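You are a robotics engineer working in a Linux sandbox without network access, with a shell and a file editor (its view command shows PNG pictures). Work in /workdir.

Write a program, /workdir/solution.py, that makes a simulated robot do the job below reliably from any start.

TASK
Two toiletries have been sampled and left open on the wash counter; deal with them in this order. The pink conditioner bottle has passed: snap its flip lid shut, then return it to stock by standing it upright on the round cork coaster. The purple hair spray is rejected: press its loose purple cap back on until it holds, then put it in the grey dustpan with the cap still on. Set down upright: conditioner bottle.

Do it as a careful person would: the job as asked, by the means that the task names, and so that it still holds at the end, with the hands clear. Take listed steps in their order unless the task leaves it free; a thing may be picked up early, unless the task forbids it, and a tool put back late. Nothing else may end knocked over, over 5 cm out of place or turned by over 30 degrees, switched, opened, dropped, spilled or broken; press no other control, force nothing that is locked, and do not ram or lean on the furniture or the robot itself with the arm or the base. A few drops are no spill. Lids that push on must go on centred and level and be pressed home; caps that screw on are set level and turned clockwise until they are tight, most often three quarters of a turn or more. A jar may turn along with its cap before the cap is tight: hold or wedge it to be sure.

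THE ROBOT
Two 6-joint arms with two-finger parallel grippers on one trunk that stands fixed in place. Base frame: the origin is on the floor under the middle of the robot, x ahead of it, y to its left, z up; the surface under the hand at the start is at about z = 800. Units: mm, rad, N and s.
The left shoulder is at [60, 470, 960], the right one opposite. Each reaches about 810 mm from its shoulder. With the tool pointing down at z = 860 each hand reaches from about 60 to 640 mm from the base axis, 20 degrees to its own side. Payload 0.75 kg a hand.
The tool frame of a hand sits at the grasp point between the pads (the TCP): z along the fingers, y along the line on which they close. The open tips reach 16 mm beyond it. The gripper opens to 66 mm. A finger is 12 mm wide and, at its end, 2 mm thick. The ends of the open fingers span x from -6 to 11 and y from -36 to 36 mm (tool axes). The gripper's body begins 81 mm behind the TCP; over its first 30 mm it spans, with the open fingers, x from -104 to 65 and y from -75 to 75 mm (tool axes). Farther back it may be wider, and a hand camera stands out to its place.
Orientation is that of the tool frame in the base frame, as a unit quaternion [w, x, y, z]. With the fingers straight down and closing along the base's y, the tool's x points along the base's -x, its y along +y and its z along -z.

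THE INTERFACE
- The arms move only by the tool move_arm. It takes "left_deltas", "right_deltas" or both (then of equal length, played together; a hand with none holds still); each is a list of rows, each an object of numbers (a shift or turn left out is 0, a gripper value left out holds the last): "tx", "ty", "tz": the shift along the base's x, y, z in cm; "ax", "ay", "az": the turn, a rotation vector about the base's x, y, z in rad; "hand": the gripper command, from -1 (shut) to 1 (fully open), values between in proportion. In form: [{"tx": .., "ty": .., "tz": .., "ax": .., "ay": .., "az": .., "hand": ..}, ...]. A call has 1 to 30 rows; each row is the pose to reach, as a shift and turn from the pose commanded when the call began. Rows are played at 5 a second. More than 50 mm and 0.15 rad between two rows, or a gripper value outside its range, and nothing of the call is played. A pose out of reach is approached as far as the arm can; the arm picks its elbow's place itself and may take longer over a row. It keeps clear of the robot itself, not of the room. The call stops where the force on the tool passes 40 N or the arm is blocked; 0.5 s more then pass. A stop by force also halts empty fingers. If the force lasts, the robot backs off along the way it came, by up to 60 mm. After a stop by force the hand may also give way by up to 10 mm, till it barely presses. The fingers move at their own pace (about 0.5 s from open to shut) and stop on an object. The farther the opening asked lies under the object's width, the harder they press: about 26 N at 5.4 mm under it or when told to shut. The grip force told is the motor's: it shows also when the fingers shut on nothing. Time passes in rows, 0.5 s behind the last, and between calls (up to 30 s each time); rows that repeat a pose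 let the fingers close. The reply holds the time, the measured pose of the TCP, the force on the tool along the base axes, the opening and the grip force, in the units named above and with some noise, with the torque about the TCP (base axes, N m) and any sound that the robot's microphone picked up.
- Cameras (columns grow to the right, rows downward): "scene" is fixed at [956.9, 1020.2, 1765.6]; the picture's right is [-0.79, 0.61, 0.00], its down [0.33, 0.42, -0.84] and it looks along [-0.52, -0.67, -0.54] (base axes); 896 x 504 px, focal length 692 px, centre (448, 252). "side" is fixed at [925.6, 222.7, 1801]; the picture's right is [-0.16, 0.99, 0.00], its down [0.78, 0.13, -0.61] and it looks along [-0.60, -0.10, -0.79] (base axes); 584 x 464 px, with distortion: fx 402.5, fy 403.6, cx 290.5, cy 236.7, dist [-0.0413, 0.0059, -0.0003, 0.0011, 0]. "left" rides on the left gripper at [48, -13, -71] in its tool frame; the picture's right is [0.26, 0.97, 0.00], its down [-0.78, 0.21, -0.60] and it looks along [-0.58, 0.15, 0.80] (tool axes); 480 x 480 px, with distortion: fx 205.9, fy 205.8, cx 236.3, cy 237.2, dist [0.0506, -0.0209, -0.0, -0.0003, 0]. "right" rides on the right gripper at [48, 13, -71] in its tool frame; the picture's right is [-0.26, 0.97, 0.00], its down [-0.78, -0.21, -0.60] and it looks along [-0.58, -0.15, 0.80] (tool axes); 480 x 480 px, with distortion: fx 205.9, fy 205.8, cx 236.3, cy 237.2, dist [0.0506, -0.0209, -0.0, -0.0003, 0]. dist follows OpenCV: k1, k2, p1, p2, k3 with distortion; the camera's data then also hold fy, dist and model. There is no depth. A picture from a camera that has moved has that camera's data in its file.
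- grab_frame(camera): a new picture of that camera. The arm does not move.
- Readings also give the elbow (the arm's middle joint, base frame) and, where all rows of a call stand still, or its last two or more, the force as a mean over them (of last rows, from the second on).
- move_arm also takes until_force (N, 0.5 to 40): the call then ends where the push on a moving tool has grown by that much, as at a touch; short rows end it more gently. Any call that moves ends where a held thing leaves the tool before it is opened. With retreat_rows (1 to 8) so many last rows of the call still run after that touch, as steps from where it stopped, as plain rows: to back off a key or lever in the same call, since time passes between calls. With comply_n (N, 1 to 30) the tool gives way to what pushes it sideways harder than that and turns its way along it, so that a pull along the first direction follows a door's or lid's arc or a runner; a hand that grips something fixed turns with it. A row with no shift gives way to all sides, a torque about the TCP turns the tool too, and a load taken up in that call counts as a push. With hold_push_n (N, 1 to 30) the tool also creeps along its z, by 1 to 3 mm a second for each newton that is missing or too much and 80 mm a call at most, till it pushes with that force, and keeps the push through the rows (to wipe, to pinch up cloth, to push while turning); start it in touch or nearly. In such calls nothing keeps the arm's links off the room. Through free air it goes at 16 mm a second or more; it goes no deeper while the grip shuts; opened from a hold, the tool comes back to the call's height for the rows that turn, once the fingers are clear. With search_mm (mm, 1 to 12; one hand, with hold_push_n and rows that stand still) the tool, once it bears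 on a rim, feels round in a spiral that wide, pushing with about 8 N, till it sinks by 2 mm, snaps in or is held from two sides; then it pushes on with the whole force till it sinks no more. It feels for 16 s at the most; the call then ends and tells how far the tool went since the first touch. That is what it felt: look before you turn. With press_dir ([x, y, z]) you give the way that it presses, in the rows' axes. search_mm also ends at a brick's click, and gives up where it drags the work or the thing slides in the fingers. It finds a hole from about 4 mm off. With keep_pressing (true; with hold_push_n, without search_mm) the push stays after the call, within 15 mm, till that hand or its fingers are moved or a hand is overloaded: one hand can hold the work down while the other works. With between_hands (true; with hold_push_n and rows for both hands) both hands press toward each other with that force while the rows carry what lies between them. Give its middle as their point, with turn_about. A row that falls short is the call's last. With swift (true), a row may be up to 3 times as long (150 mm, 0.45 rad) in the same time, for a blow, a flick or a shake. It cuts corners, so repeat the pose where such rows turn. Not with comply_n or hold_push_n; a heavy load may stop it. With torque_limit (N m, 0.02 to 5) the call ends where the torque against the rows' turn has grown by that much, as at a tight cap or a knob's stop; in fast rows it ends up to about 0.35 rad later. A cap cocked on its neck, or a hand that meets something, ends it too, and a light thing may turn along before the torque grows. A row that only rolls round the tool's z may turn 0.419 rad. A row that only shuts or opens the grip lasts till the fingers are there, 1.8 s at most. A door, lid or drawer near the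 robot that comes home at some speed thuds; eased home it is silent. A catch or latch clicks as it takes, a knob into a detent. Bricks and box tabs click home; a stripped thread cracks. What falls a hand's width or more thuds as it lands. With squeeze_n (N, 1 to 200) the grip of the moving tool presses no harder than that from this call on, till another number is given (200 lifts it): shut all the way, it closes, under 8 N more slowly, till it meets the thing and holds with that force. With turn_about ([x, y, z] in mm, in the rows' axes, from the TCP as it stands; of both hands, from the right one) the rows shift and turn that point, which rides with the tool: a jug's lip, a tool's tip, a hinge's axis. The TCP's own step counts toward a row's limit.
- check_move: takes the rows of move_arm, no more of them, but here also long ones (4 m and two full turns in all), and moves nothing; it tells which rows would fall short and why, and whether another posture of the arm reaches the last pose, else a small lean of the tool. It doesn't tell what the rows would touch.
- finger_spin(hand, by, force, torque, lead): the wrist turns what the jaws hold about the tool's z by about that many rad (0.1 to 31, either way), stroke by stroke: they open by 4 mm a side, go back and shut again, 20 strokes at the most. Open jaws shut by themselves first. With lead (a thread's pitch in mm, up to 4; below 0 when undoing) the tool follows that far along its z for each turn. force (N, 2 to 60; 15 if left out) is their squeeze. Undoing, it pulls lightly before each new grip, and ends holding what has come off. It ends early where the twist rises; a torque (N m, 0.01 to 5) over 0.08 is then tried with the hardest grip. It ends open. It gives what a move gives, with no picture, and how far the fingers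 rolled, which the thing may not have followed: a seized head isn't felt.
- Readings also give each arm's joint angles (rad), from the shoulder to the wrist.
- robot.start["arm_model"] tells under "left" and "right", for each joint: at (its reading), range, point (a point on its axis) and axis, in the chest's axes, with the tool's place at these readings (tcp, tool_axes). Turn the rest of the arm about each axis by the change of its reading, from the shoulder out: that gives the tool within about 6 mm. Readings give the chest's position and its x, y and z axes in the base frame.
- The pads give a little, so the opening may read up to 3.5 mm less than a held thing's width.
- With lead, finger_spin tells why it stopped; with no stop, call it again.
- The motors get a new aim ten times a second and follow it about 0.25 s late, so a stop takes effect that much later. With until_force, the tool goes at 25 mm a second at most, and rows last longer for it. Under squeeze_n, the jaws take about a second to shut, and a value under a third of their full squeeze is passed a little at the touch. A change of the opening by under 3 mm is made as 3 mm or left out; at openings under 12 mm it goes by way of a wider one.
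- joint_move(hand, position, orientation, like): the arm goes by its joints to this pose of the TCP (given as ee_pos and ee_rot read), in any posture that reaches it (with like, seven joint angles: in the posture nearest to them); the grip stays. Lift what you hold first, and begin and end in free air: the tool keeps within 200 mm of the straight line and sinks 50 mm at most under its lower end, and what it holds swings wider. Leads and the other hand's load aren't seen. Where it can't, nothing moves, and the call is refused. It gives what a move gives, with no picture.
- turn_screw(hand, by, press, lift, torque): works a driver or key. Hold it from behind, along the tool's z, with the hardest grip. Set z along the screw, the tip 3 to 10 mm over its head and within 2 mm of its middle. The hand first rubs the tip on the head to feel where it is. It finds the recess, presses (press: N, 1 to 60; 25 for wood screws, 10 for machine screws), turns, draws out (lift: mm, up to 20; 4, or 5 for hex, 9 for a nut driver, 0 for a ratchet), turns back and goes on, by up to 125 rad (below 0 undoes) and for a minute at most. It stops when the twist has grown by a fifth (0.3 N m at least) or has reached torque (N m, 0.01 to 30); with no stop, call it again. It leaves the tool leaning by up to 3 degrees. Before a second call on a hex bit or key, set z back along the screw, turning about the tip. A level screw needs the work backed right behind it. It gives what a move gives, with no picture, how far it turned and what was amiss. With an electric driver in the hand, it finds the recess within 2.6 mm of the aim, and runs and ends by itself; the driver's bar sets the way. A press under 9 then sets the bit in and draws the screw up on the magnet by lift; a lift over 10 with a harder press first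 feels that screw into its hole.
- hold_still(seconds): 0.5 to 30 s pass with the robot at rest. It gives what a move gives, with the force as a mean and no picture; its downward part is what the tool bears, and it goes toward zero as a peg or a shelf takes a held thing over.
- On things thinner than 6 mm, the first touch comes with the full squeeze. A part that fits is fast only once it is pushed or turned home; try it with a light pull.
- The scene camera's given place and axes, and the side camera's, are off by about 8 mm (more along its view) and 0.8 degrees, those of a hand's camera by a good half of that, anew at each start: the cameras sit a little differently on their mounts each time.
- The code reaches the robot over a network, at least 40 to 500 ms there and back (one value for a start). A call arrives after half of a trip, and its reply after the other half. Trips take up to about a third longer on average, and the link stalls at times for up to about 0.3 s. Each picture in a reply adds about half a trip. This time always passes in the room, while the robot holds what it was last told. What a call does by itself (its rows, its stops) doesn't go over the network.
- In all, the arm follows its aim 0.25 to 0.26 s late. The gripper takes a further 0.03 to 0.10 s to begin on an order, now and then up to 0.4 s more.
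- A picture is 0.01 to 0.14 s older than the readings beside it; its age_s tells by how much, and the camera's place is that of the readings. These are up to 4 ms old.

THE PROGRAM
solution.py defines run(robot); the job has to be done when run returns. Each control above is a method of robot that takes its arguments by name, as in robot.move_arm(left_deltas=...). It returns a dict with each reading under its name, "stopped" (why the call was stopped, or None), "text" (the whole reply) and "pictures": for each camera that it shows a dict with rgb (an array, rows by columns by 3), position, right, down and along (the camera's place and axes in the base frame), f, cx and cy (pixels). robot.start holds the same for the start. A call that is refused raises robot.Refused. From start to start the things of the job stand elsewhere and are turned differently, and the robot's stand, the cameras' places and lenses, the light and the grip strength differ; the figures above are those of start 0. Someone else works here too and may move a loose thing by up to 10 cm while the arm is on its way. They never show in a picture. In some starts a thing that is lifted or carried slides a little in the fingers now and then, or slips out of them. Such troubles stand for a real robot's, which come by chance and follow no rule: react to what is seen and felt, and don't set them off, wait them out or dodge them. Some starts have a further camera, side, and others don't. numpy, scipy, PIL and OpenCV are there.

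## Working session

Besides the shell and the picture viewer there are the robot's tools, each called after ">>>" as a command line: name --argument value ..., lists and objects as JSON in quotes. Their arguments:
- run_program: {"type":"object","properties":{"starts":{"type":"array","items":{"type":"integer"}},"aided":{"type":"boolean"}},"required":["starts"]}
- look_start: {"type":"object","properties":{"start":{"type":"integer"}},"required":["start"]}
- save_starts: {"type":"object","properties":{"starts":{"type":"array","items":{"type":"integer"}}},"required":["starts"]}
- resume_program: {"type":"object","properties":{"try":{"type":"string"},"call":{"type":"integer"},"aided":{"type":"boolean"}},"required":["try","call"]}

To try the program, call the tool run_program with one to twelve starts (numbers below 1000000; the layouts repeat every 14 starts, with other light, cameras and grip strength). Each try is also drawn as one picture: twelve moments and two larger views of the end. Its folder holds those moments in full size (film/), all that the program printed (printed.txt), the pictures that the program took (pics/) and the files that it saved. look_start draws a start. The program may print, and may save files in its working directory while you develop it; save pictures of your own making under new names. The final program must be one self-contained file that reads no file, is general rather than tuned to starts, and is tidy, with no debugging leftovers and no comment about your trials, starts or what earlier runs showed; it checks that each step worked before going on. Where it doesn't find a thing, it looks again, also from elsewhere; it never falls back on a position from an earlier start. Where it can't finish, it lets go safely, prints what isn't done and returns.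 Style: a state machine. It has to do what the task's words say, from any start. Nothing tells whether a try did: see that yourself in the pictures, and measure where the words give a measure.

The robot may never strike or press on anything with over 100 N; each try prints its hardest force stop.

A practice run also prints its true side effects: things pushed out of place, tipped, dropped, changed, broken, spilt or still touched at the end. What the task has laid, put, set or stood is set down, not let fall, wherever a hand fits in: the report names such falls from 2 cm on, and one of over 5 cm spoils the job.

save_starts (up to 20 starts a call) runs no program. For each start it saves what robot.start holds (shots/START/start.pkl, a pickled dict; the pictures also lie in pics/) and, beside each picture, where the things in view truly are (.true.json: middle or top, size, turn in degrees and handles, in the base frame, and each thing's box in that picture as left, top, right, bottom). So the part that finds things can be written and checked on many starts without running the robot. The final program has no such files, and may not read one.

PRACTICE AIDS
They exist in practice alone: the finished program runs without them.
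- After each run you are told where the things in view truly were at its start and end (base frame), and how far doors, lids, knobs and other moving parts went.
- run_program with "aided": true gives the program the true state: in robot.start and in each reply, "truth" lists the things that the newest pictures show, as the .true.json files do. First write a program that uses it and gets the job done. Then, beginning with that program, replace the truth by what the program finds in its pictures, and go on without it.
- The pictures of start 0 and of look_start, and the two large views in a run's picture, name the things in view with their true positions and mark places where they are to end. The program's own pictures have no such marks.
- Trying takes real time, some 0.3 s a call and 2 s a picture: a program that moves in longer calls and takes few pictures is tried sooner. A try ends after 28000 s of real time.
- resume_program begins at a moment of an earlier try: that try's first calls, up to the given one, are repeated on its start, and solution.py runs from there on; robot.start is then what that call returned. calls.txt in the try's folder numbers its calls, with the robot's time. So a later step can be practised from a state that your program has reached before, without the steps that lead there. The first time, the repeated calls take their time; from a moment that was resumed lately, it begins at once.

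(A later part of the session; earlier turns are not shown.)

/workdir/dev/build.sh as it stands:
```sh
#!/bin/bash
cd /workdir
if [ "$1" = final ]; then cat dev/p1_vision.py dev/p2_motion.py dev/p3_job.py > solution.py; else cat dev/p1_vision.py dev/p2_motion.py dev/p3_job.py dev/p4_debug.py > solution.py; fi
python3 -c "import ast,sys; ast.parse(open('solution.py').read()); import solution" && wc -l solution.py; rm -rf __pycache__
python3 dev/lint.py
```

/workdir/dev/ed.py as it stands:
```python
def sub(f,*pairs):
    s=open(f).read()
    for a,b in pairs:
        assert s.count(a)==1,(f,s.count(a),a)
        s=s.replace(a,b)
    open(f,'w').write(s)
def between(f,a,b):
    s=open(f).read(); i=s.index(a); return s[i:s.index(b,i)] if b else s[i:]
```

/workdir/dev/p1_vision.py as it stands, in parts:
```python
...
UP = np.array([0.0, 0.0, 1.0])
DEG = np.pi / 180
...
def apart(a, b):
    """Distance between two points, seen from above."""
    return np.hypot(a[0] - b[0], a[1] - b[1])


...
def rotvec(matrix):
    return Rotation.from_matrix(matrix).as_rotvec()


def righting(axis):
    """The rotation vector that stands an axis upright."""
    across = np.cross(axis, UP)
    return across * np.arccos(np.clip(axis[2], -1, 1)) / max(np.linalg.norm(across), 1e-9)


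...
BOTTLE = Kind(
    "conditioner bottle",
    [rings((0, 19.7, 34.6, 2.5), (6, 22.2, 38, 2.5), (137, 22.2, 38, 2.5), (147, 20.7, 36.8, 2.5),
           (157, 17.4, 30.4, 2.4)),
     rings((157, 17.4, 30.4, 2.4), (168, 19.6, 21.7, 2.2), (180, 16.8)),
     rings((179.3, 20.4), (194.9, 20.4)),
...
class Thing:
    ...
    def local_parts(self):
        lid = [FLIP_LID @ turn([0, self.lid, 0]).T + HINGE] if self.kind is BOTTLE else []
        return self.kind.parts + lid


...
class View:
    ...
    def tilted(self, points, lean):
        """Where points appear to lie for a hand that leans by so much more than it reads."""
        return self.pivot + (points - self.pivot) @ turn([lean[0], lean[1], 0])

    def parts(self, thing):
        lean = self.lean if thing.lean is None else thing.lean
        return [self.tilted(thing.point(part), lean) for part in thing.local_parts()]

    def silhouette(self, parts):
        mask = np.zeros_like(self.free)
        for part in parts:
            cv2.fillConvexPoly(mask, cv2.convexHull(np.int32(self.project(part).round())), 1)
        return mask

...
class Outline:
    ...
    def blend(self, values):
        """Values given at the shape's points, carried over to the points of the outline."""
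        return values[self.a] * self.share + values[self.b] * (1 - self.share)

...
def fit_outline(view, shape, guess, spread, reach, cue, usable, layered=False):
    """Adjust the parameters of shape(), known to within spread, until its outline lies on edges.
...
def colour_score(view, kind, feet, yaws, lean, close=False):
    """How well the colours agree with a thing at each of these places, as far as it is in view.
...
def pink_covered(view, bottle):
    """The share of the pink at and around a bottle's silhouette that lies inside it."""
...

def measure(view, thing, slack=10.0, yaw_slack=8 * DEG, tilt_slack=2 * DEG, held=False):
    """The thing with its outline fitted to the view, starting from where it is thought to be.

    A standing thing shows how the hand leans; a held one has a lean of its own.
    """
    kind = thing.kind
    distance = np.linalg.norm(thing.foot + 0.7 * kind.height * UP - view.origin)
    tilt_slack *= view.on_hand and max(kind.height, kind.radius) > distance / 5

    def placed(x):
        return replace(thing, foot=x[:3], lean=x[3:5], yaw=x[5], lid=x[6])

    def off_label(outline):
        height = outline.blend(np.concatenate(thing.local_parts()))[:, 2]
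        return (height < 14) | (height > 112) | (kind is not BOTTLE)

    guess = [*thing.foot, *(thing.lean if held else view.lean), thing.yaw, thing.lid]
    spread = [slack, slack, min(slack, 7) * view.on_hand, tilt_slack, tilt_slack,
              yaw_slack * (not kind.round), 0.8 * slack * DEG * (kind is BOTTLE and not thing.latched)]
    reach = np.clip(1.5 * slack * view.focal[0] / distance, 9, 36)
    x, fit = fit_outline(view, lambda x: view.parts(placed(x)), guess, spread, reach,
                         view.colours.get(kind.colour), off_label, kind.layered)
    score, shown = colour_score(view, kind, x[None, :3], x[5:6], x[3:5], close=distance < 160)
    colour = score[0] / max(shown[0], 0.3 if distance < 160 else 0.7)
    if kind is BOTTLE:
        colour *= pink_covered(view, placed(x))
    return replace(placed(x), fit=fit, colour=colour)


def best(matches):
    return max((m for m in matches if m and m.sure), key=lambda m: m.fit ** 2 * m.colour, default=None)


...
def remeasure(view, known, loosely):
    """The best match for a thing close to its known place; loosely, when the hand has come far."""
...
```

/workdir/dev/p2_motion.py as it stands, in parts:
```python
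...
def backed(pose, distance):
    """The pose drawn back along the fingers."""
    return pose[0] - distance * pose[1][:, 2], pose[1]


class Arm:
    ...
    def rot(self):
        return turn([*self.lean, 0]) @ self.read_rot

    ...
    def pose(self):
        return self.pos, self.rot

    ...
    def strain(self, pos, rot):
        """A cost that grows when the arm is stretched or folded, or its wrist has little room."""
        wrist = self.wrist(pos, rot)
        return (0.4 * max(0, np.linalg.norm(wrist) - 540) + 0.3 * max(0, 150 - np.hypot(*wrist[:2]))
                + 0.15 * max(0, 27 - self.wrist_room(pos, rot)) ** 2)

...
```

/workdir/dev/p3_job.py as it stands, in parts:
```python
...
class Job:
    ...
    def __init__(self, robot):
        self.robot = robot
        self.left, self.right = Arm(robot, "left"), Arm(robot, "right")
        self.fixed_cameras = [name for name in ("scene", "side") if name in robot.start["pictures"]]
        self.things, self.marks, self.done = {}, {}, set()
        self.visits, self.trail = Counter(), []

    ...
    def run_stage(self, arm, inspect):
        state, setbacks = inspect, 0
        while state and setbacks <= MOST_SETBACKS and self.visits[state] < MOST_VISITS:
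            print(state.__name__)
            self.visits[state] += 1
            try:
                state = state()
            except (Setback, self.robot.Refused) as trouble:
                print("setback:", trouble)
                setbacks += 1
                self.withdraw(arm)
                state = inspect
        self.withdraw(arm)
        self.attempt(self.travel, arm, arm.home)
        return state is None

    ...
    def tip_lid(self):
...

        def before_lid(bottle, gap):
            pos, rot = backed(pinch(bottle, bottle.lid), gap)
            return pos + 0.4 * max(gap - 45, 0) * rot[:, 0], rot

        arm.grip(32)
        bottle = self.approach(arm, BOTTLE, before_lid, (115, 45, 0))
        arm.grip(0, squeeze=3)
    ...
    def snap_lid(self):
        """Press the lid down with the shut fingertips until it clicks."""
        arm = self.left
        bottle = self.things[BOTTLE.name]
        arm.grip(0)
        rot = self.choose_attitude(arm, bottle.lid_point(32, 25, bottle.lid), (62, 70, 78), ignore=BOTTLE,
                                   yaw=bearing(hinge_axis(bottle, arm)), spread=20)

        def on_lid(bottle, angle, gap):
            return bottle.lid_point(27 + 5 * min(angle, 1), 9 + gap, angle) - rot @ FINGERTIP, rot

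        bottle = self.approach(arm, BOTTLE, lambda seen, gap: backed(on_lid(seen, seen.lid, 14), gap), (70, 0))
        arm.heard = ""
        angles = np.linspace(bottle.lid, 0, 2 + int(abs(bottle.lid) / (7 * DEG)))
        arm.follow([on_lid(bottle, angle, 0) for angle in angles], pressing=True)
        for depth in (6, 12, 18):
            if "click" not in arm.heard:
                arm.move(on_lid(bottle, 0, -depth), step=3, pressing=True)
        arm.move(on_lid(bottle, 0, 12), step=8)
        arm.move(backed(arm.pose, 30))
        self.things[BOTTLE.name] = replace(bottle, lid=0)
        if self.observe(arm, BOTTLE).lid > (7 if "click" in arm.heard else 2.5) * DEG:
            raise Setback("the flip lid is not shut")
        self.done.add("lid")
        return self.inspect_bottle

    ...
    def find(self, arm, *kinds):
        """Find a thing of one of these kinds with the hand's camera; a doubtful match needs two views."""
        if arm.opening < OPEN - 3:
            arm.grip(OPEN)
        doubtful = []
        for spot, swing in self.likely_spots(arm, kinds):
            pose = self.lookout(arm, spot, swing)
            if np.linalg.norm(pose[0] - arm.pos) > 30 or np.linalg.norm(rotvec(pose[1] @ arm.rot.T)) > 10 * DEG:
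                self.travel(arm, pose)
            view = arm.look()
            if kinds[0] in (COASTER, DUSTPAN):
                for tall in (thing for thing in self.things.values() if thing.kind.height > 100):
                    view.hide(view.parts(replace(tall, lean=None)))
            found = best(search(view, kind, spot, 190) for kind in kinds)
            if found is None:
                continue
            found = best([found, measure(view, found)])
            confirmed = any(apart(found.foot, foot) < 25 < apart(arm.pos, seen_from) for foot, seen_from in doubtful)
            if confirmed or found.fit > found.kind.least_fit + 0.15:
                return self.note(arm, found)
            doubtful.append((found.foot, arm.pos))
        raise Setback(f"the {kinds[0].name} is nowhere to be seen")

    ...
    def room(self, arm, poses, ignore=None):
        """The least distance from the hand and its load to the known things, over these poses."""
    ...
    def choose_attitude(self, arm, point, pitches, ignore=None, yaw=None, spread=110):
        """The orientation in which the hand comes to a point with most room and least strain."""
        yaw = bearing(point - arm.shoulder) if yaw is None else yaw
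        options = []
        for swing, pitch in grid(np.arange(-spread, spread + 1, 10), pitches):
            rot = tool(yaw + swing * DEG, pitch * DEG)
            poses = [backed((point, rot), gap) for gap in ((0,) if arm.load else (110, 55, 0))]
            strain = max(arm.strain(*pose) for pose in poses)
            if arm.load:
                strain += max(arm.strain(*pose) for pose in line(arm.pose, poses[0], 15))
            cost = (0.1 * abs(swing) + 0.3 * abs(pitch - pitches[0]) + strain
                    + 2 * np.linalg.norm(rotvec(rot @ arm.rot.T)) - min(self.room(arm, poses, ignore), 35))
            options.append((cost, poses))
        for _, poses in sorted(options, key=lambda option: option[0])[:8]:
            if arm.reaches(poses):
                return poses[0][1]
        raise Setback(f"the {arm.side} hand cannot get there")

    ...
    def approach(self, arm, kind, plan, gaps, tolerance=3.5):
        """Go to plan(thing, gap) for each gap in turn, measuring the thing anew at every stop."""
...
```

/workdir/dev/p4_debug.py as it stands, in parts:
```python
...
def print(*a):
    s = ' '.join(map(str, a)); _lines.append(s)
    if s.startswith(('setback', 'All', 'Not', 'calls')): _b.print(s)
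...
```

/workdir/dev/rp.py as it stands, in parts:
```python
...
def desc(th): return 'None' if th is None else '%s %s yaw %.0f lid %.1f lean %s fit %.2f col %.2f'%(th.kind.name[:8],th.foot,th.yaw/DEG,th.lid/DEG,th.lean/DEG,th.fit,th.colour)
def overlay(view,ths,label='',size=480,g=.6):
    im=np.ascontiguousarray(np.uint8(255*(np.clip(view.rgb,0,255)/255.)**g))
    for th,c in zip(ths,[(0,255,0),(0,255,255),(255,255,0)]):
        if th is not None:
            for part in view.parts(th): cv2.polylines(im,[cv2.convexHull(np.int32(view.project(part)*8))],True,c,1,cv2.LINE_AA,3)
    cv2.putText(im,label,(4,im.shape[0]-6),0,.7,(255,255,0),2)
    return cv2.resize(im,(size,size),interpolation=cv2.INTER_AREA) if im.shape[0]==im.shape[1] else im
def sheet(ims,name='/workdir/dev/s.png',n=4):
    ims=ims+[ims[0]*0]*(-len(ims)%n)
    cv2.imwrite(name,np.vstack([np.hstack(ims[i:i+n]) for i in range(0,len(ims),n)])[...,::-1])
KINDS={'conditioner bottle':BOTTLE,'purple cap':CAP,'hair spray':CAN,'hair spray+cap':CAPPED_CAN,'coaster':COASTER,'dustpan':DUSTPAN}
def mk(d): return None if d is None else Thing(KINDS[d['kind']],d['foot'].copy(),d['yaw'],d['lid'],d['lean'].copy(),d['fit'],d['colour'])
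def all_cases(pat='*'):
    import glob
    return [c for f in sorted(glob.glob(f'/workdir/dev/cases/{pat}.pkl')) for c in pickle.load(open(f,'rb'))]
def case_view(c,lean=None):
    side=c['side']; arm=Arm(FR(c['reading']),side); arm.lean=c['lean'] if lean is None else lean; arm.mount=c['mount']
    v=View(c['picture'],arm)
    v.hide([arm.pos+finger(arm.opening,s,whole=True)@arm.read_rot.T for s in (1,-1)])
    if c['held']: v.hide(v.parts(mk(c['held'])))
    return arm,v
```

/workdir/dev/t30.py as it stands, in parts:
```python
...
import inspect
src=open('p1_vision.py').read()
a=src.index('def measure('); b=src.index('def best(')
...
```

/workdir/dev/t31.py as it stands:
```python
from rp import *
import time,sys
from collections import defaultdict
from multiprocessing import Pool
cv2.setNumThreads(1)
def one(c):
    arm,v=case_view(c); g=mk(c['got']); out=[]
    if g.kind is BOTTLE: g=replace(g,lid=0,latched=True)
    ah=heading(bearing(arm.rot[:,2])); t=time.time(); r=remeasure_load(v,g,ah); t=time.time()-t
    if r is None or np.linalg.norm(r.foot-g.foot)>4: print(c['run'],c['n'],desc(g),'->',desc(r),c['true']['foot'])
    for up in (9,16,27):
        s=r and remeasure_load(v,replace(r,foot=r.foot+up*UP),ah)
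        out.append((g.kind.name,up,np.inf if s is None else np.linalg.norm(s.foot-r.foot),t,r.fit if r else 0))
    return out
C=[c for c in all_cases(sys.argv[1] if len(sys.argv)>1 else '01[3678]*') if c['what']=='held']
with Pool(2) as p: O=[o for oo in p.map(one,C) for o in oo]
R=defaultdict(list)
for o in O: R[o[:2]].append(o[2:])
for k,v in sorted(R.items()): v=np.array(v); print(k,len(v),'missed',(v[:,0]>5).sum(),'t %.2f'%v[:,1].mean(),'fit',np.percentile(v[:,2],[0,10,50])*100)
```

View /workdir/dev/s.png

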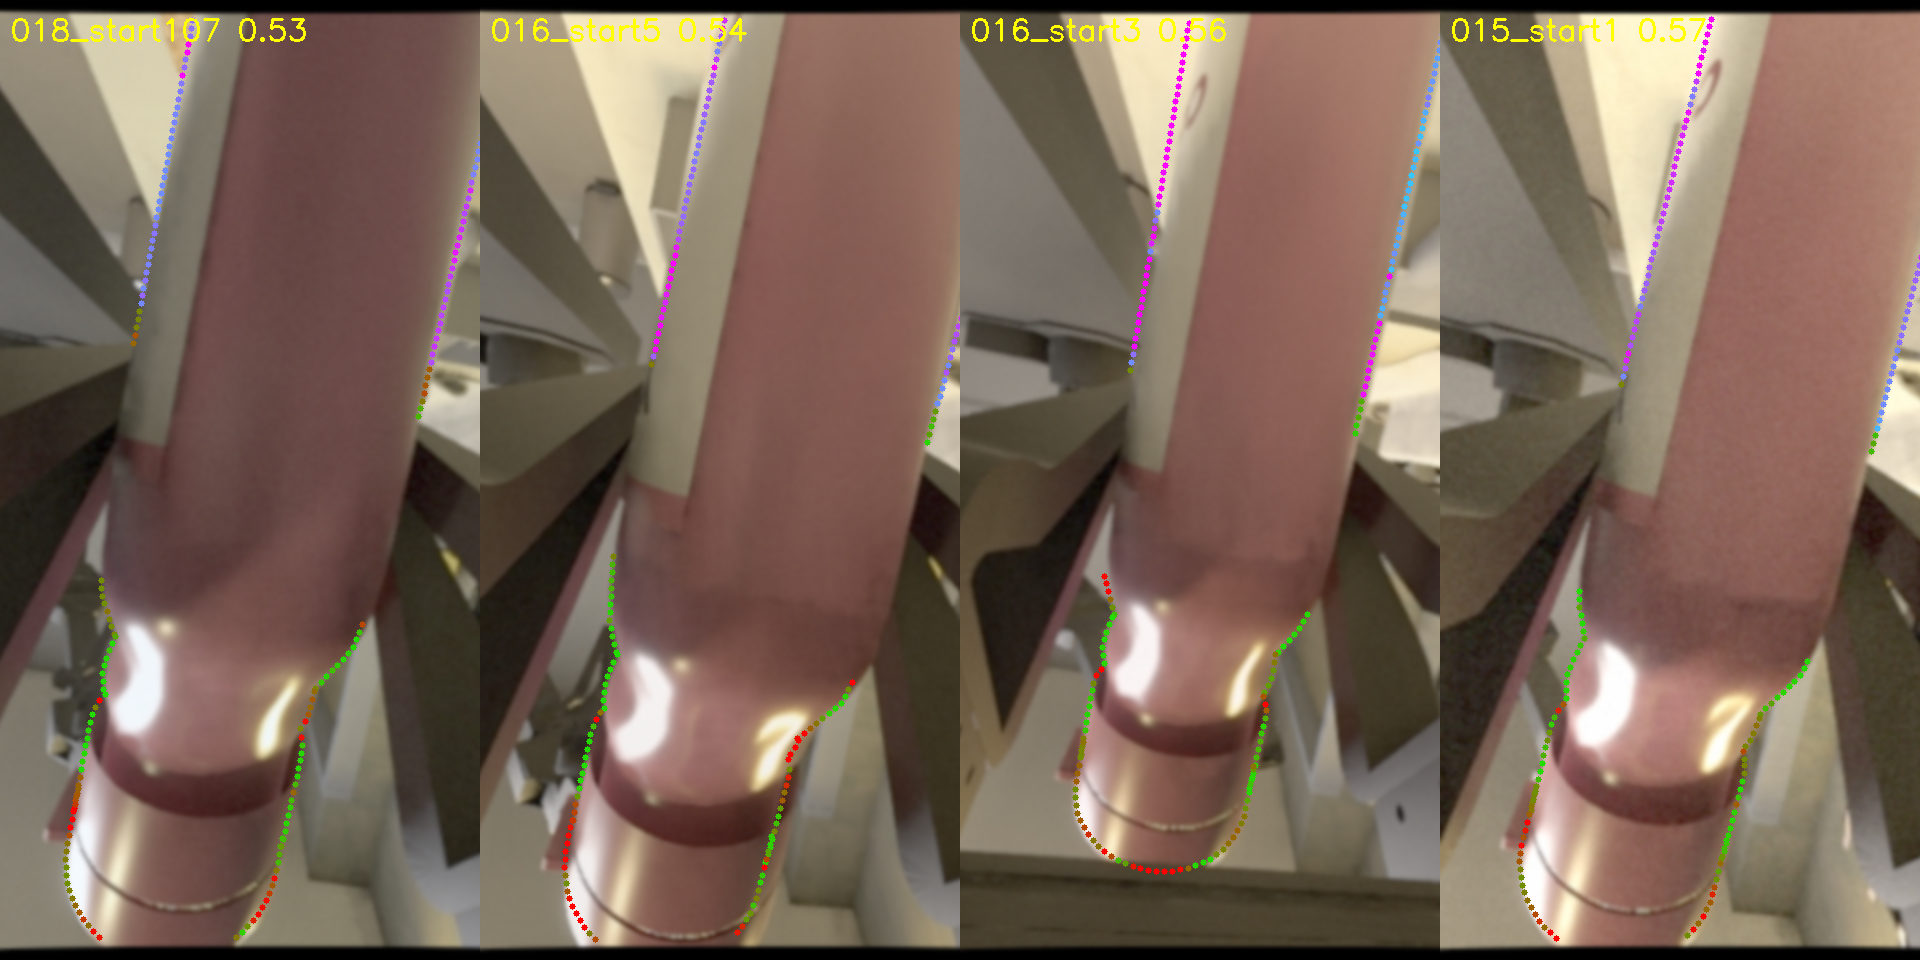

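```bash
cd /workdir/dev; cp p1_vision.py p1_v019.py; cp p2_motion.py p2_v019.py; cp p3_job.py p3_v019.py
python3 - <<'E'
from ed import *
sub('p1_vision.py',("view.colours.get(kind.colour), off_label, kind.layered)","None if held and kind is BOTTLE else view.colours.get(kind.colour), off_label, kind.layered)"))
E
sed "s/if c\['what'\]=='held'\]/if c['what']=='held' and c['got']['kind'].startswith('cond')]/" t31.py > t31b.py; time python3 t31b.py '0[12][035678]*'
```

```text
('conditioner bottle', 9) 120 missed 0 t 0.22 fit [70.7 74.9 78.8]
('conditioner bottle', 16) 120 missed 0 t 0.22 fit [70.7 74.9 78.8]
('conditioner bottle', 27) 120 missed 0 t 0.22 fit [70.7 74.9 78.8]
real	0m53.366s
user	1m43.722s
sys	0m1.100s
```

```bash
cd /workdir/dev; cat > t33.py <<'E'
from rp import *
from collections import defaultdict
R=defaultdict(list)
for c in all_cases('0[12]*'):
    if c['run']<'016' or c['what']=='LOST': continue
    g=mk(c['got']); d=np.linalg.norm(g.foot+.7*g.kind.height*UP-np.array(c['picture']['position']))
    R[c['state'],c['what'],c['got']['kind'],'close' if d<160 else 'far'].append((g.fit,g.colour,g.kind.least_fit))
for k,v in sorted(R.items()):
    v=np.array(v); print('%-70s'%(k,),'%4d'%len(v),'fit',np.percentile(v[:,0],[0,3,10,50])*100,'least',v[0,2],'col',np.percentile(v[:,1],[0,3,10,50])*100)
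E
python3 t33.py
```

```text
('bin_can', 'held', 'hair spray+cap', 'close')                           62 fit [66.  72.8 74.  78. ] least 0.58 col [75.  81.8 85.1 92. ]
('fit_cap', 'held', 'purple cap', 'close')                              116 fit [67.  68.5 73.5 78. ] least 0.58 col [ 72.  80.  85. 100.]
('fit_cap', 'see', 'hair spray', 'close')                                72 fit [71. 72. 73. 77.] least 0.58 col [39.  62.1 70.2 96. ]
('fit_cap', 'see', 'hair spray', 'far')                                  29 fit [59.  59.  63.6 78. ] least 0.58 col [42.  43.7 57.8 87. ]
('inspect_bottle', 'see', 'coaster', 'far')                              49 fit [79.  80.  82.8 84. ] least 0.45 col [ 54.   66.9  71.8 100. ]
('inspect_bottle', 'see', 'conditioner bottle', 'far')                   93 fit [54.  55.8 70.2 77. ] least 0.5 col [47.  57.3 66.8 88. ]
('inspect_bottle', 'see', 'dustpan', 'far')                              28 fit [44.  62.6 68.7 72. ] least 0.42 col [40.  54.6 60.7 74. ]
('inspect_spray', 'see', 'dustpan', 'far')                               65 fit [68.  69.9 71.4 76. ] least 0.42 col [93.  94.9 96.  99. ]
('inspect_spray', 'see', 'hair spray', 'far')                            23 fit [78. 78. 79. 81.] least 0.58 col [65.  65.7 73.4 84. ]
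('inspect_spray', 'see', 'hair spray+cap', 'far')                        42 fit [78.  80.2 82.  83. ] least 0.58 col [51.  52.2 58.1 72. ]
('inspect_spray', 'see', 'purple cap', 'far')                            23 fit [86. 86. 86. 86.] least 0.58 col [86.  89.3 98.  99. ]
('snap_lid', 'see', 'conditioner bottle', 'close')                       62 fit [72.  75.8 77.  79.5] least 0.5 col [35.  65.5 72.7 99. ]
('snap_lid', 'see', 'conditioner bottle', 'far')                         25 fit [69. 74. 78. 81.] least 0.5 col [53. 53. 61. 80.]
('stand_bottle', 'held', 'conditioner bottle', 'close')                  82 fit [53.  54.9 58.1 65. ] least 0.5 col [70.  73.4 76.  81. ]
('take_bottle', 'held', 'conditioner bottle', 'close')                   21 fit [63.  63.6 65.  68. ] least 0.5 col [68. 71. 77. 80.]
('take_bottle', 'see', 'conditioner bottle', 'close')                    50 fit [61. 62. 65. 71.] least 0.5 col [74.  76.9 80.  85.5]
('take_bottle', 'see', 'conditioner bottle', 'far')                      38 fit [72. 75. 76. 80.] least 0.5 col [93.  94.1 95.7 99. ]
('take_can', 'held', 'hair spray+cap', 'close')                          22 fit [68.  72.4 75.1 80.5] least 0.58 col [80.  85.  89.1 96. ]
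('take_can', 'see', 'hair spray+cap', 'close')                           46 fit [69.  74.3 76.  80. ] least 0.58 col [76.  80.8 88.  94.5]
('take_can', 'see', 'hair spray+cap', 'far')                             35 fit [73. 78. 79. 81.] least 0.58 col [51.  69.  69.4 82. ]
('take_cap', 'held', 'purple cap', 'close')                              22 fit [65.  65.6 67.  75. ] least 0.58 col [84.  85.3 86.2 96.5]
('take_cap', 'see', 'purple cap', 'close')                               46 fit [60.  66.  68.5 76. ] least 0.58 col [62.  76.3 80.  93. ]
('take_cap', 'see', 'purple cap', 'far')                                 37 fit [83.  83.1 84.6 86. ] least 0.58 col [64. 65. 69. 91.]
('tip_lid', 'see', 'conditioner bottle', 'close')                        77 fit [68.  72.3 76.6 80. ] least 0.5 col [53.  65.1 84.  99. ]
('tip_lid', 'see', 'conditioner bottle', 'far')                          33 fit [72.  74.9 76.2 80. ] least 0.5 col [83.  86.8 89.4 99. ]
```

```bash
cd /workdir/dev; cat > t34.py <<'E'
from rp import *
C=[c for c in all_cases('0[12]*') if c['run']>='016' and c['what']=='see']
C.sort(key=lambda c:min(c['got']['fit']-KINDS[c['got']['kind']].least_fit,(c['got']['colour']-.35)*.7))
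ims=[]
for c in C[:20]:
    g=mk(c['got']); arm,v=case_view(c,g.lean)
    print(c['run'],c['n'],c['state'],desc(g),c['true'] and g.foot-c['true']['foot'])
    ims.append(overlay(v,[g],'%s %d %.2f %.2f'%(c['run'].replace('start',''),c['n'],g.fit,g.colour),380))
sheet(ims,n=5)
E
python3 t34.py
```

```text
020_start2002 26 snap_lid conditio [524.3  64.5 792.5] yaw -0 lid 48.0 lean [-4.2  4.8] fit 0.76 col 0.35 [-5.7 -5.5 -7. ]
016_start5 98 fit_cap hair spr [ 445.1 -362.   780.3] yaw 0 lid 0.0 lean [-2.5 -5.3] fit 0.59 col 0.59 [ 23.1  -4.  -19.7]
016_start5 100 fit_cap hair spr [ 447.2 -362.6  780.6] yaw 0 lid 0.0 lean [-2.9 -9.1] fit 0.59 col 0.57 [ 25.2  -4.6 -19.4]
016_start4 51 inspect_bottle dustpan [407.1 -11.  802.7] yaw 95 lid 0.0 lean [-0.5  0.1] fit 0.44 col 0.63 [-12.9   9.    2.7]
018_start104 104 take_cap purple c [ 281.  -186.2  795.5] yaw 0 lid 0.0 lean [-2.  -3.7] fit 0.60 col 0.62 [-9.  -6.2 -4. ]
016_start5 107 fit_cap hair spr [ 430.9 -358.9  800.8] yaw 0 lid 0.0 lean [-3.4 -6. ] fit 0.73 col 0.39 [ 8.9 -0.9  0.8]
018_start106 42 inspect_bottle dustpan [384.  -66.3 798. ] yaw 93 lid 0.0 lean [-0.7 -1.3] fit 0.78 col 0.40 [14.   3.7 -2. ]
016_start2 89 inspect_bottle conditio [392.  301.4 793.6] yaw 117 lid -7.3 lean [ 1.2 -0.6] fit 0.54 col 0.55 [ 36.  -15.6 -11.9]
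017_start12 107 fit_cap hair spr [ 451.3 -261.5  763.4] yaw 0 lid 0.0 lean [-0.8  2.4] fit 0.62 col 0.92 [ 74.3   1.5 -36.6]
016_start6 150 fit_cap hair spr [ 422.4 -195.7  788.8] yaw 0 lid 0.0 lean [ 0.1 -3.4] fit 0.64 col 0.42 [ 12.4  13.3 -11.2]
016_start2 80 inspect_bottle conditio [388.6 302.4 795. ] yaw 116 lid -10.3 lean [ 1.  -0.1] fit 0.55 col 0.55 [ 32.6 -14.6 -10.5]
016_start7 4 inspect_bottle conditio [620.2  63.8 793.4] yaw 100 lid -4.2 lean [-0.7 -0.9] fit 0.55 col 0.58 [140.2 -56.2  -6.1]
016_start2 98 inspect_bottle conditio [382.7 302.7 802. ] yaw 126 lid -2.4 lean [-0.7 -1.2] fit 0.56 col 0.60 [ 26.7 -14.3  -3.5]
016_start5 105 fit_cap hair spr [ 429.3 -358.6  801.3] yaw 0 lid 0.0 lean [-3.7 -4.8] fit 0.79 col 0.44 [ 7.3 -0.6  1.3]
016_start7 108 take_cap purple c [ 279.6 -220.   798.5] yaw 0 lid 0.0 lean [ 0.6 -2.9] fit 0.66 col 0.85 [-10.4  10.   -1. ]
017_start12 97 take_cap purple c [ 292.9 -166.9  806.9] yaw 0 lid 0.0 lean [-0.8  1. ] fit 0.66 col 0.88 [ 2.9 13.1  7.4]
016_start7 86 inspect_bottle conditio [329.5 162.3 802.1] yaw 166 lid 5.8 lean [-0.1 -1.1] fit 0.70 col 0.47 [23.5 -7.7 -3.4]
016_start4 55 inspect_bottle conditio [537.3 115.2 790.4] yaw 112 lid -2.8 lean [-0.6  0.5] fit 0.60 col 0.62 [ 7.3 -4.8 -9.1]
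016_start4 65 inspect_bottle conditio [536.9 115.6 790. ] yaw 114 lid -2.1 lean [-0.5  0.6] fit 0.60 col 0.62 [ 6.9 -4.4 -9.5]
016_start4 75 inspect_bottle conditio [535.  116.2 790.2] yaw 109 lid -2.1 lean [-0.6  0.9] fit 0.60 col 0.62 [ 5.  -3.8 -9.3]
```

View /workdir/dev/s.png

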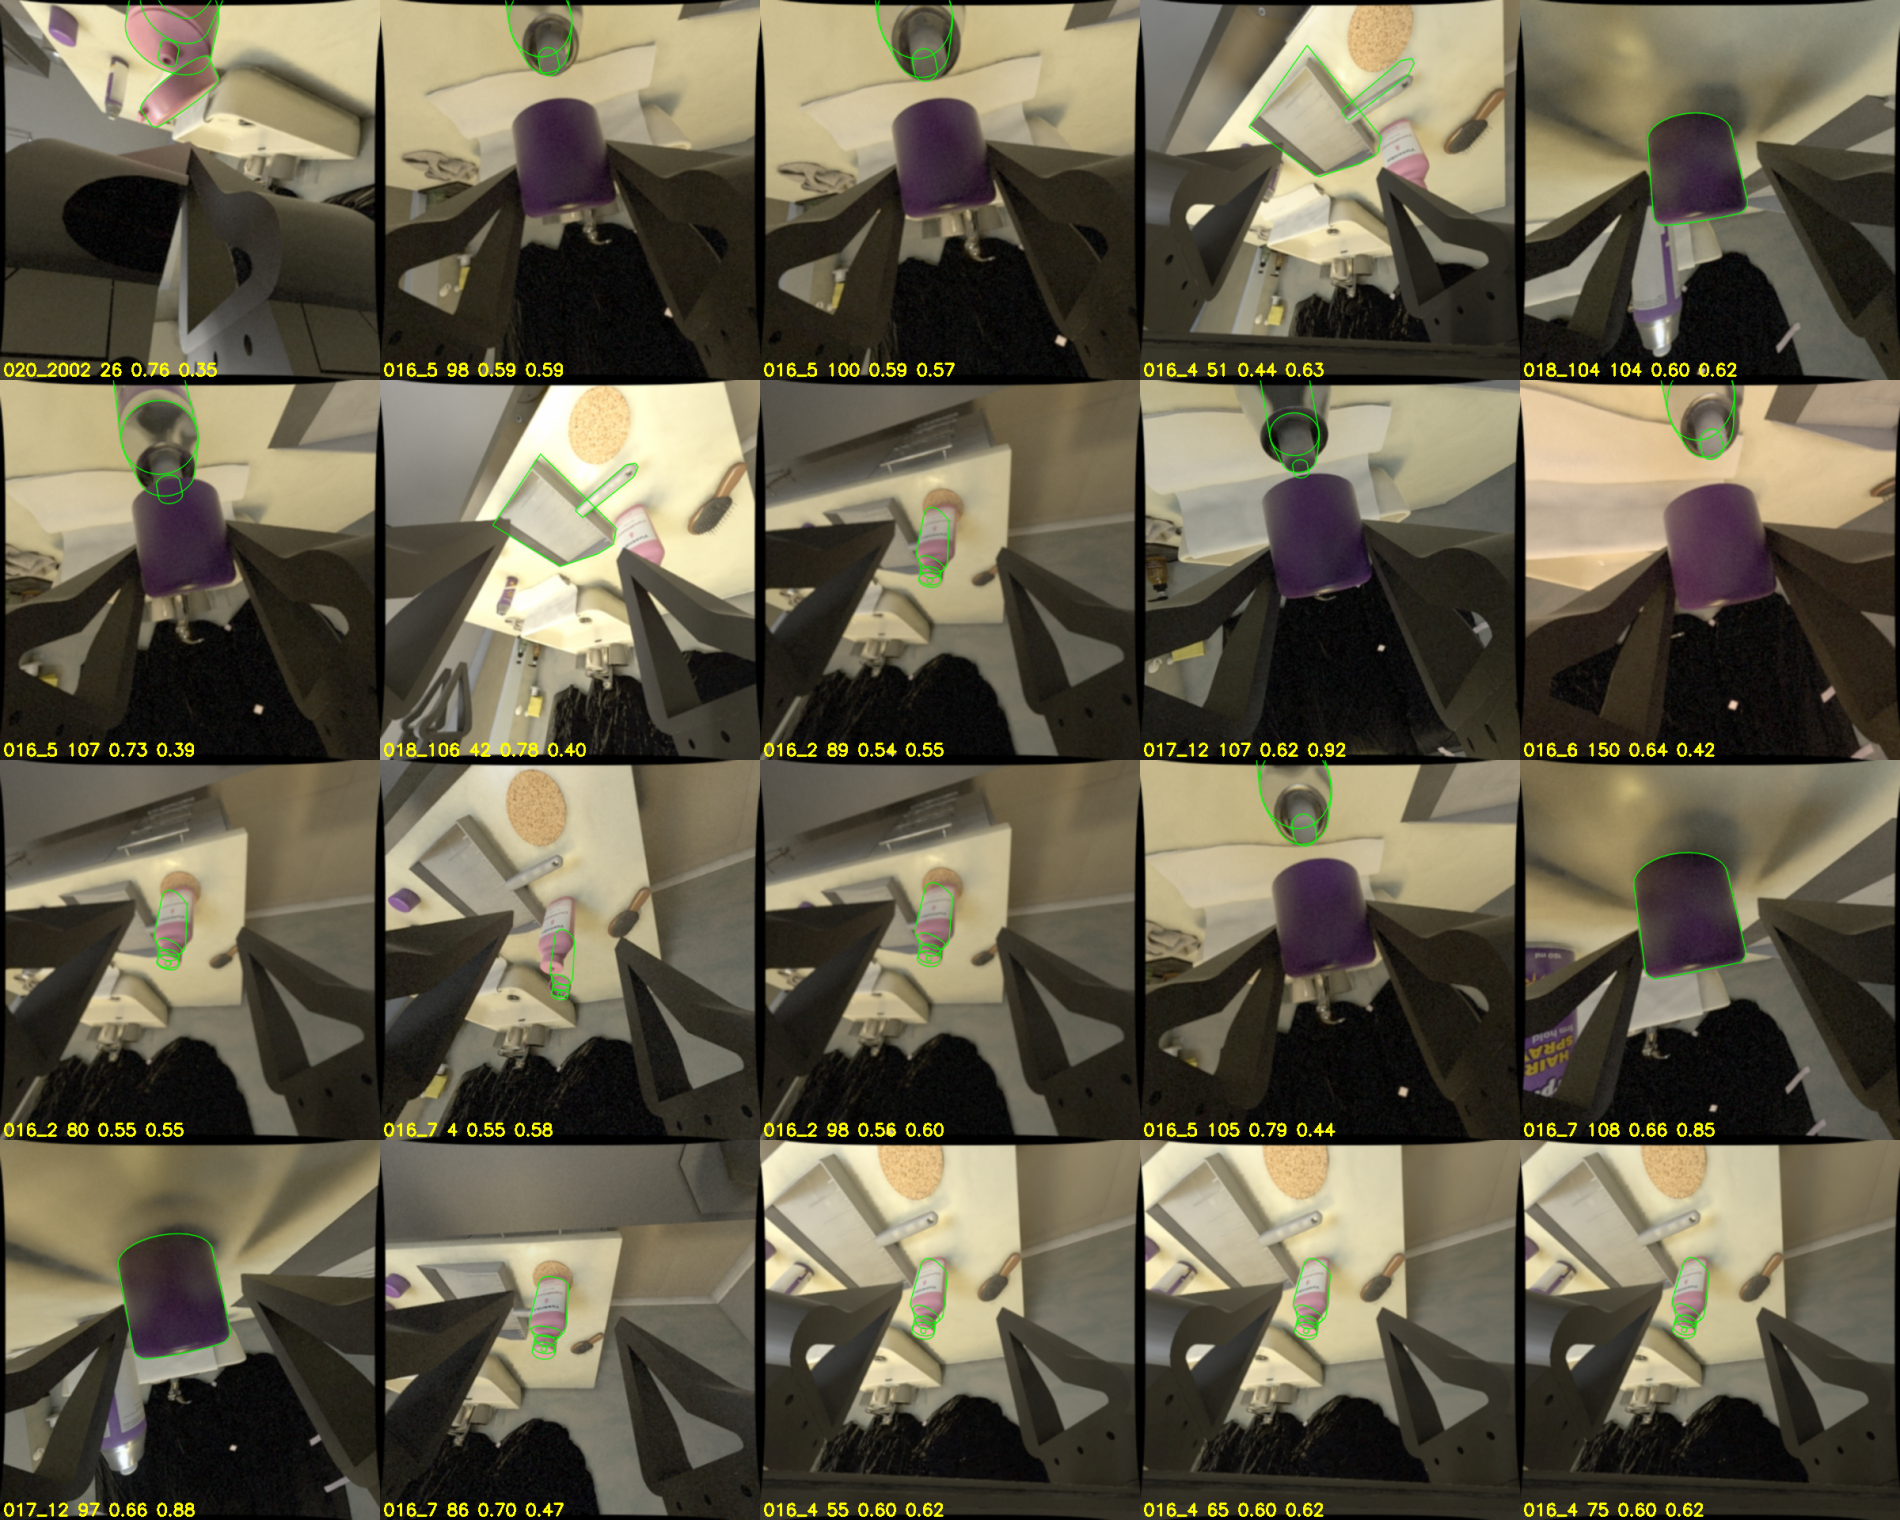

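```bash
cd /workdir/dev; time python3 t26.py '0[12][780]*' > t26_before.txt; tail -32 t26_before.txt | cut -c1-260
python3 - <<'E'
from ed import *
old=between('p1_vision.py','def measure(','def best(')
new='''def pink_head(view, bottle):
    """The share of a bottle's neck and lid that is pink, if they look big enough to judge by."""
    head = view.silhouette(view.parts(bottle)[1:]) * view.free
    return (view.colours["pink"] * head).sum() / max(head.sum(), 4000)


def measure(view, thing, slack=10.0, yaw_slack=8 * DEG, tilt_slack=2 * DEG, held=False):
    """The thing with its outline fitted to the view, starting from where it is thought to be.

    A standing thing shows how the hand leans; a held one has a lean of its own. Between the
    fingers, shade and gloss take the colour from a thing's edges, so there any edge counts.
    """
    kind = thing.kind
    distance = np.linalg.norm(thing.foot + 0.7 * kind.height * UP - view.origin)
    tilt_slack *= view.on_hand and max(kind.height, kind.radius) > distance / 5
    cue = None if apart(thing.foot, view.pivot) < 20 and distance < 110 else view.colours.get(kind.colour)

    def placed(x):
        return replace(thing, foot=x[:3], lean=x[3:5], yaw=x[5], lid=x[6])

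    def off_label(outline):
        height = outline.blend(np.concatenate(thing.local_parts()))[:, 2]
        return (height < 14) | (height > 112) | (kind is not BOTTLE)

    guess = [*thing.foot, *(thing.lean if held else view.lean), thing.yaw, thing.lid]
    spread = [slack, slack, min(slack, 7) * view.on_hand, tilt_slack, tilt_slack,
              yaw_slack * (not kind.round), 0.8 * slack * DEG * (kind is BOTTLE and not thing.latched)]
    reach = np.clip(1.5 * slack * view.focal[0] / distance, 9, 36)
    x, fit = fit_outline(view, lambda x: view.parts(placed(x)), guess, spread, reach, cue, off_label, kind.layered)
    score, shown = colour_score(view, kind, x[None, :3], x[5:6], x[3:5], close=distance < 160)
    colour = score[0] / max(shown[0], 0.3 if distance < 160 else 0.7)
    if kind is BOTTLE:
        colour = max(colour, pink_head(view, placed(x))) * pink_covered(view, placed(x))
    return replace(placed(x), fit=fit, colour=colour)


'''
sub('p1_vision.py',(old,new))
E
python3 t26.py '0[12][780]*' > t26_after.txt; echo AFTER; tail -32 t26_after.txt | cut -c1-260
```

```text
017_start12 107 fit_cap False e inf |  [ 451.3 -261.5  763.4] yaw 0 lid 0.0 lean [-0.8  2.4] fit 0.62 col 0.92 |  [ 5.4 -0.1  2.3] 143
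018_start101 7 tip_lid False e 4.0 |  [508.   86.4 811.1] yaw 6 lid 119.3 lean [ 4.4 -0.7] fit 0.77 col 0.99 |  [508.6  82.3 812.7] yaw 3 lid 121.8 lean [ 4.  -0.6] fit 0.76 col 0.99 [ 0.3 -0.6 -2.9] 111
018_start101 113 fit_cap False e 6.4 |  [ 408.2 -343.6  793.4] yaw 0 lid 0.0 lean [-2.4  1.2] fit 0.77 col 0.63 |  [ 412.4 -344.7  799.7] yaw -1 lid 6.0 lean [-2.9 -0.4] fit 0.78 col 0.89 [ 6.4 -1.5  4.3] 70
018_start104 30 snap_lid True e 18.6 |  [484.4 171.2 804.8] yaw 1 lid 46.6 lean [-0.3  3.1] fit 0.81 col 0.99 |  [491.2 153.1 798.9] yaw 10 lid 45.0 lean [-1.1  2.2] fit 0.57 col 0.86 [-10.3  -8.6 -36. ] 94
018_start106 132 take_can False e 5.5 |  [ 411.7 -413.5  800.5] yaw 0 lid 0.0 lean [1.1 2.8] fit 0.80 col 0.91 |  [ 413.7 -411.8  793. ] yaw 2 lid -6.3 lean [-2.2  5.3] fit 0.76 col 0.74 [ 1.4 -0.  -0.7] 104
020_start2002 13 tip_lid True e 14.6 |  [519.7  59.7 786.7] yaw -2 lid 120.3 lean [-4.7  3.5] fit 0.82 col 0.53 |  [522.2  46.6 787.4] yaw -7 lid 120.4 lean [-3.5  1.9] fit 0.61 col 0.95 [-10.2  -7.   17.5] 77
('fit_cap', False) 81 median 0.2 p90 0.6 t 0.11
('fit_cap', True) 162 median 0.2 p90 5.4 t 0.24
('snap_lid', False) 65 median 0.4 p90 0.7 t 0.12
('snap_lid', True) 130 median 0.4 p90 1.1 t 0.57
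('take_bottle', False) 62 median 0.5 p90 1.4 t 0.26
('take_bottle', True) 124 median 0.6 p90 2.3 t 0.45
('take_can', False) 64 median 0.3 p90 1.4 t 0.03
('take_can', True) 128 median 0.4 p90 3.6 t 0.19
('take_cap', False) 60 median 0.1 p90 0.4 t 0.05
('take_cap', True) 120 median 0.2 p90 0.5 t 0.12
('tip_lid', False) 82 median 0.2 p90 0.9 t 0.15
('tip_lid', True) 164 median 0.3 p90 1.0 t 0.59
AFTER
017_start12 107 fit_cap False e inf |  [ 451.3 -261.5  763.4] yaw 0 lid 0.0 lean [-0.8  2.4] fit 0.62 col 0.92 |  [ 5.4 -0.1  2.3] 143
018_start101 7 tip_lid False e 4.0 |  [508.   86.4 811.1] yaw 6 lid 119.3 lean [ 4.4 -0.7] fit 0.77 col 0.99 |  [508.6  82.3 812.7] yaw 3 lid 121.8 lean [ 4.  -0.6] fit 0.76 col 0.99 [ 0.3 -0.6 -2.9] 111
018_start101 113 fit_cap False e 6.4 |  [ 408.2 -343.6  793.4] yaw 0 lid 0.0 lean [-2.4  1.2] fit 0.77 col 0.63 |  [ 412.4 -344.7  799.7] yaw -1 lid 6.0 lean [-2.9 -0.4] fit 0.78 col 0.89 [ 6.4 -1.5  4.3] 70
018_start104 30 snap_lid True e 18.6 |  [484.4 171.2 804.8] yaw 1 lid 46.6 lean [-0.3  3.1] fit 0.81 col 0.99 |  [491.2 153.1 798.9] yaw 10 lid 45.0 lean [-1.1  2.2] fit 0.57 col 0.86 [-10.3  -8.6 -36. ] 94
018_start106 132 take_can False e 5.5 |  [ 411.7 -413.5  800.5] yaw 0 lid 0.0 lean [1.1 2.8] fit 0.80 col 0.91 |  [ 413.7 -411.8  793. ] yaw 2 lid -6.3 lean [-2.2  5.3] fit 0.76 col 0.74 [ 1.4 -0.  -0.7] 104
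('fit_cap', False) 81 median 0.2 p90 0.6 t 0.10
('fit_cap', True) 162 median 0.2 p90 5.4 t 0.23
('snap_lid', False) 65 median 0.4 p90 0.7 t 0.12
('snap_lid', True) 130 median 0.4 p90 1.1 t 0.54
('take_bottle', False) 62 median 0.6 p90 1.4 t 0.11
('take_bottle', True) 124 median 0.7 p90 3.0 t 0.40
('take_can', False) 64 median 0.3 p90 1.4 t 0.03
('take_can', True) 128 median 0.4 p90 3.6 t 0.18
('take_cap', False) 60 median 0.1 p90 0.4 t 0.02
('take_cap', True) 120 median 0.2 p90 0.5 t 0.09
('tip_lid', False) 82 median 0.2 p90 0.9 t 0.15
('tip_lid', True) 164 median 0.3 p90 1.0 t 0.60
real	3m46.579s
user	7m13.456s
sys	0m6.491s
```

```bash
cd /workdir/dev; time python3 t31.py '0[12][780]*' | cut -c1-250; cat > t35.py <<'E'
# re-run the logged observations with the current code: margins by state
from rp import *
from collections import defaultdict
from multiprocessing import Pool
cv2.setNumThreads(1)
def one(c):
    g=mk(c['got']); arm,v=case_view(c,g.lean)
    if g.kind is BOTTLE and c['state']=='take_bottle': g=replace(g,lid=0,latched=True)
    r=remeasure(v,g,False); d=np.linalg.norm(g.foot+.7*g.kind.height*UP-v.origin)
    if r is None: print('none',c['run'],c['n']); return None
    return (c['state'],c['got']['kind'],'close' if d<110 else 'mid' if d<160 else 'far'),(r.fit,r.colour,g.kind.least_fit,np.linalg.norm(v.tilted(r.foot+.7*g.kind.height*UP,r.lean)-v.tilted(g.foot+.7*g.kind.height*UP,g.lean)))
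C=[c for c in all_cases(sys.argv[1]) if c['what']=='see' and not c['state'].startswith('inspect')]
R=defaultdict(list)
with Pool(2) as p:
    for o in p.map(one,C):
        if o: R[o[0]].append(o[1])
for k,v in sorted(R.items()):
    v=np.array(v); print('%-60s'%(k,),'%4d'%len(v),'fit',np.percentile(v[:,0],[0,3,10,50])*100,'least',v[0,2],'col',np.percentile(v[:,1],[0,3,10,50])*100,'d',np.percentile(v[:,3],[50,90,100]))
E
python3 t35.py '0[12][780]*'
```

```text
018_start105 138 hair spr [ 360.3 -339.5  815.1] yaw -0 lid 0.0 lean [ 2.2 -1.4] fit 0.68 col 0.80 -> hair spr [ 360.2 -339.6  801.8] yaw -0 lid 0.0 lean [ 2.1 -1.2] fit 0.81 col 0.95 [ 370. -344.  809.]
018_start105 143 hair spr [ 366.7 -228.1  815.2] yaw 12 lid 0.0 lean [ 1.6 -1.3] fit 0.66 col 0.75 -> hair spr [ 366.7 -228.1  801.8] yaw 12 lid 0.0 lean [ 1.6 -1.3] fit 0.80 col 0.91 [ 376. -231.  809.]
('conditioner bottle', 9) 79 missed 0 t 0.20 fit [73.4 75.  79. ]
('conditioner bottle', 16) 79 missed 0 t 0.20 fit [73.4 75.  79. ]
('conditioner bottle', 27) 79 missed 0 t 0.20 fit [73.4 75.  79. ]
('hair spray', 9) 66 missed 2 t 0.07 fit [72.9 76.5 79.1]
('hair spray', 16) 66 missed 3 t 0.07 fit [72.9 76.5 79.1]
('hair spray', 27) 66 missed 1 t 0.07 fit [72.9 76.5 79.1]
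('purple cap', 9) 98 missed 0 t 0.06 fit [74.3 81.3 83.2]
('purple cap', 16) 98 missed 0 t 0.06 fit [74.3 81.3 83.2]
('purple cap', 27) 98 missed 0 t 0.06 fit [74.3 81.3 83.2]
none 017_start12 107
('fit_cap', 'hair spray', 'far')                               23 fit [72.3 73.  75.3 79.1] least 0.58 col [61.2 70.2 82.3 87.6] d [0.2 1.  6.9]
('fit_cap', 'hair spray', 'mid')                               57 fit [72.8 73.6 74.2 77.5] least 0.58 col [62.  64.9 73.  97.2] d [0.1 0.4 4.8]
('snap_lid', 'conditioner bottle', 'far')                      23 fit [68.6 73.5 77.1 80.5] least 0.5 col [75.3 82.2 89.6 92.3] d [0.3 0.5 0.7]
('snap_lid', 'conditioner bottle', 'mid')                      42 fit [73.  75.5 77.3 80.5] least 0.5 col [88.4 88.7 90.5 99. ] d [0.2 0.5 0.6]
('take_bottle', 'conditioner bottle', 'close')                 22 fit [74.7 75.9 77.  78.8] least 0.5 col [73.1 74.1 79.8 82. ] d [0.2 0.6 0.7]
('take_bottle', 'conditioner bottle', 'far')                   24 fit [72.9 75.2 76.3 79.2] least 0.5 col [92.8 93.7 95.5 99.6] d [0.9 1.1 1.4]
('take_bottle', 'conditioner bottle', 'mid')                   16 fit [78.1 78.1 78.3 79.7] least 0.5 col [99.3 99.3 99.4 99.8] d [0.2 0.4 0.6]
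('take_can', 'hair spray+cap', 'close')                        19 fit [75.  75.3 76.3 80.5] least 0.58 col [86.2 87.3 89.4 96.3] d [0.1 0.3 3.2]
('take_can', 'hair spray+cap', 'far')                          28 fit [73.  78.2 80.  81.8] least 0.58 col [68.4 68.8 69.5 82.3] d [0.2 0.5 1.4]
('take_can', 'hair spray+cap', 'mid')                          17 fit [76.8 77.  77.7 80.5] least 0.58 col [76.3 77.  83.6 93.3] d [0.2 0.4 0.7]
('take_cap', 'purple cap', 'close')                            18 fit [79.7 80.1 81.2 82.8] least 0.58 col [61.5 68.6 77.4 87.3] d [0.1 0.2 0.3]
('take_cap', 'purple cap', 'far')                              25 fit [83.4 84.1 85.  86.2] least 0.58 col [63.6 68.8 72.1 92.6] d [0.1 0.2 0.4]
('take_cap', 'purple cap', 'mid')                              17 fit [77.2 78.7 80.4 81.7] least 0.58 col [95.1 95.1 95.9 99.3] d [0.1 0.1 0.1]
('tip_lid', 'conditioner bottle', 'close')                     23 fit [70.6 72.7 76.3 78.5] least 0.5 col [68.6 80.8 88.4 99.6] d [0.1 0.3 0.5]
('tip_lid', 'conditioner bottle', 'far')                       25 fit [76.2 76.3 77.7 80.2] least 0.5 col [92.8 93.7 96.8 99.8] d [0.3 1.2 1.8]
('tip_lid', 'conditioner bottle', 'mid')                       34 fit [68.5 73.4 78.  80.1] least 0.5 col [63.8 80.  89.2 98.7] d [0.2 0.3 0.8]
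real	0m55.880s
user	1m46.780s
sys	0m0.772s
```

```bash
cd /workdir/dev; python3 - <<'E'
from ed import *
sub('p3_job.py',
("""        bottle = self.approach(arm, BOTTLE, lambda seen, gap: backed(on_lid(seen, seen.lid, 14), gap), (70, 0))
""","""        def before_lid(bottle, gap):
            pos, _ = backed(on_lid(bottle, bottle.lid, 14), gap)
            return pos - 0.25 * gap * UP, rot

        bottle = self.approach(arm, BOTTLE, before_lid, (80, 0))
"""),
("self.visits, self.trail = Counter(), []","self.visits, self.trail, self.failed_in = Counter(), [], []"),
("""                setbacks += 1
""","""                setbacks += 1
                self.failed_in.append(arm.rot)
"""),
('''        """The orientation in which the hand comes to a point with most room and least strain."""
''','''        """The orientation in which the hand comes to a point with most room and least strain.

        One in which a step has failed before is less welcome, so that the next try differs.
        """
'''),
("""            cost = (0.1 * abs(swing) + 0.3 * abs(pitch - pitches[0]) + strain
                    + 2 * np.linalg.norm(rotvec(rot @ arm.rot.T)) - min(self.room(arm, poses, ignore), 35))
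""","""            failures = sum(angle_between(rot, other) < 12 * DEG for other in self.failed_in)
            cost = (0.1 * abs(swing) + 0.3 * abs(pitch - pitches[0]) + strain + 3 * failures
                    + 2 * angle_between(rot, arm.rot) - min(self.room(arm, poses, ignore), 35))
"""),
("np.linalg.norm(rotvec(pose[1] @ arm.rot.T)) > 10 * DEG","angle_between(pose[1], arm.rot) > 10 * DEG"))
sub('p1_vision.py',("def righting(axis):","""def angle_between(a, b):
    return np.linalg.norm(rotvec(a @ b.T))


def righting(axis):"""))
E
cd ..; dev/build.sh
```

```text
1416 solution.py
unused globals set()
```

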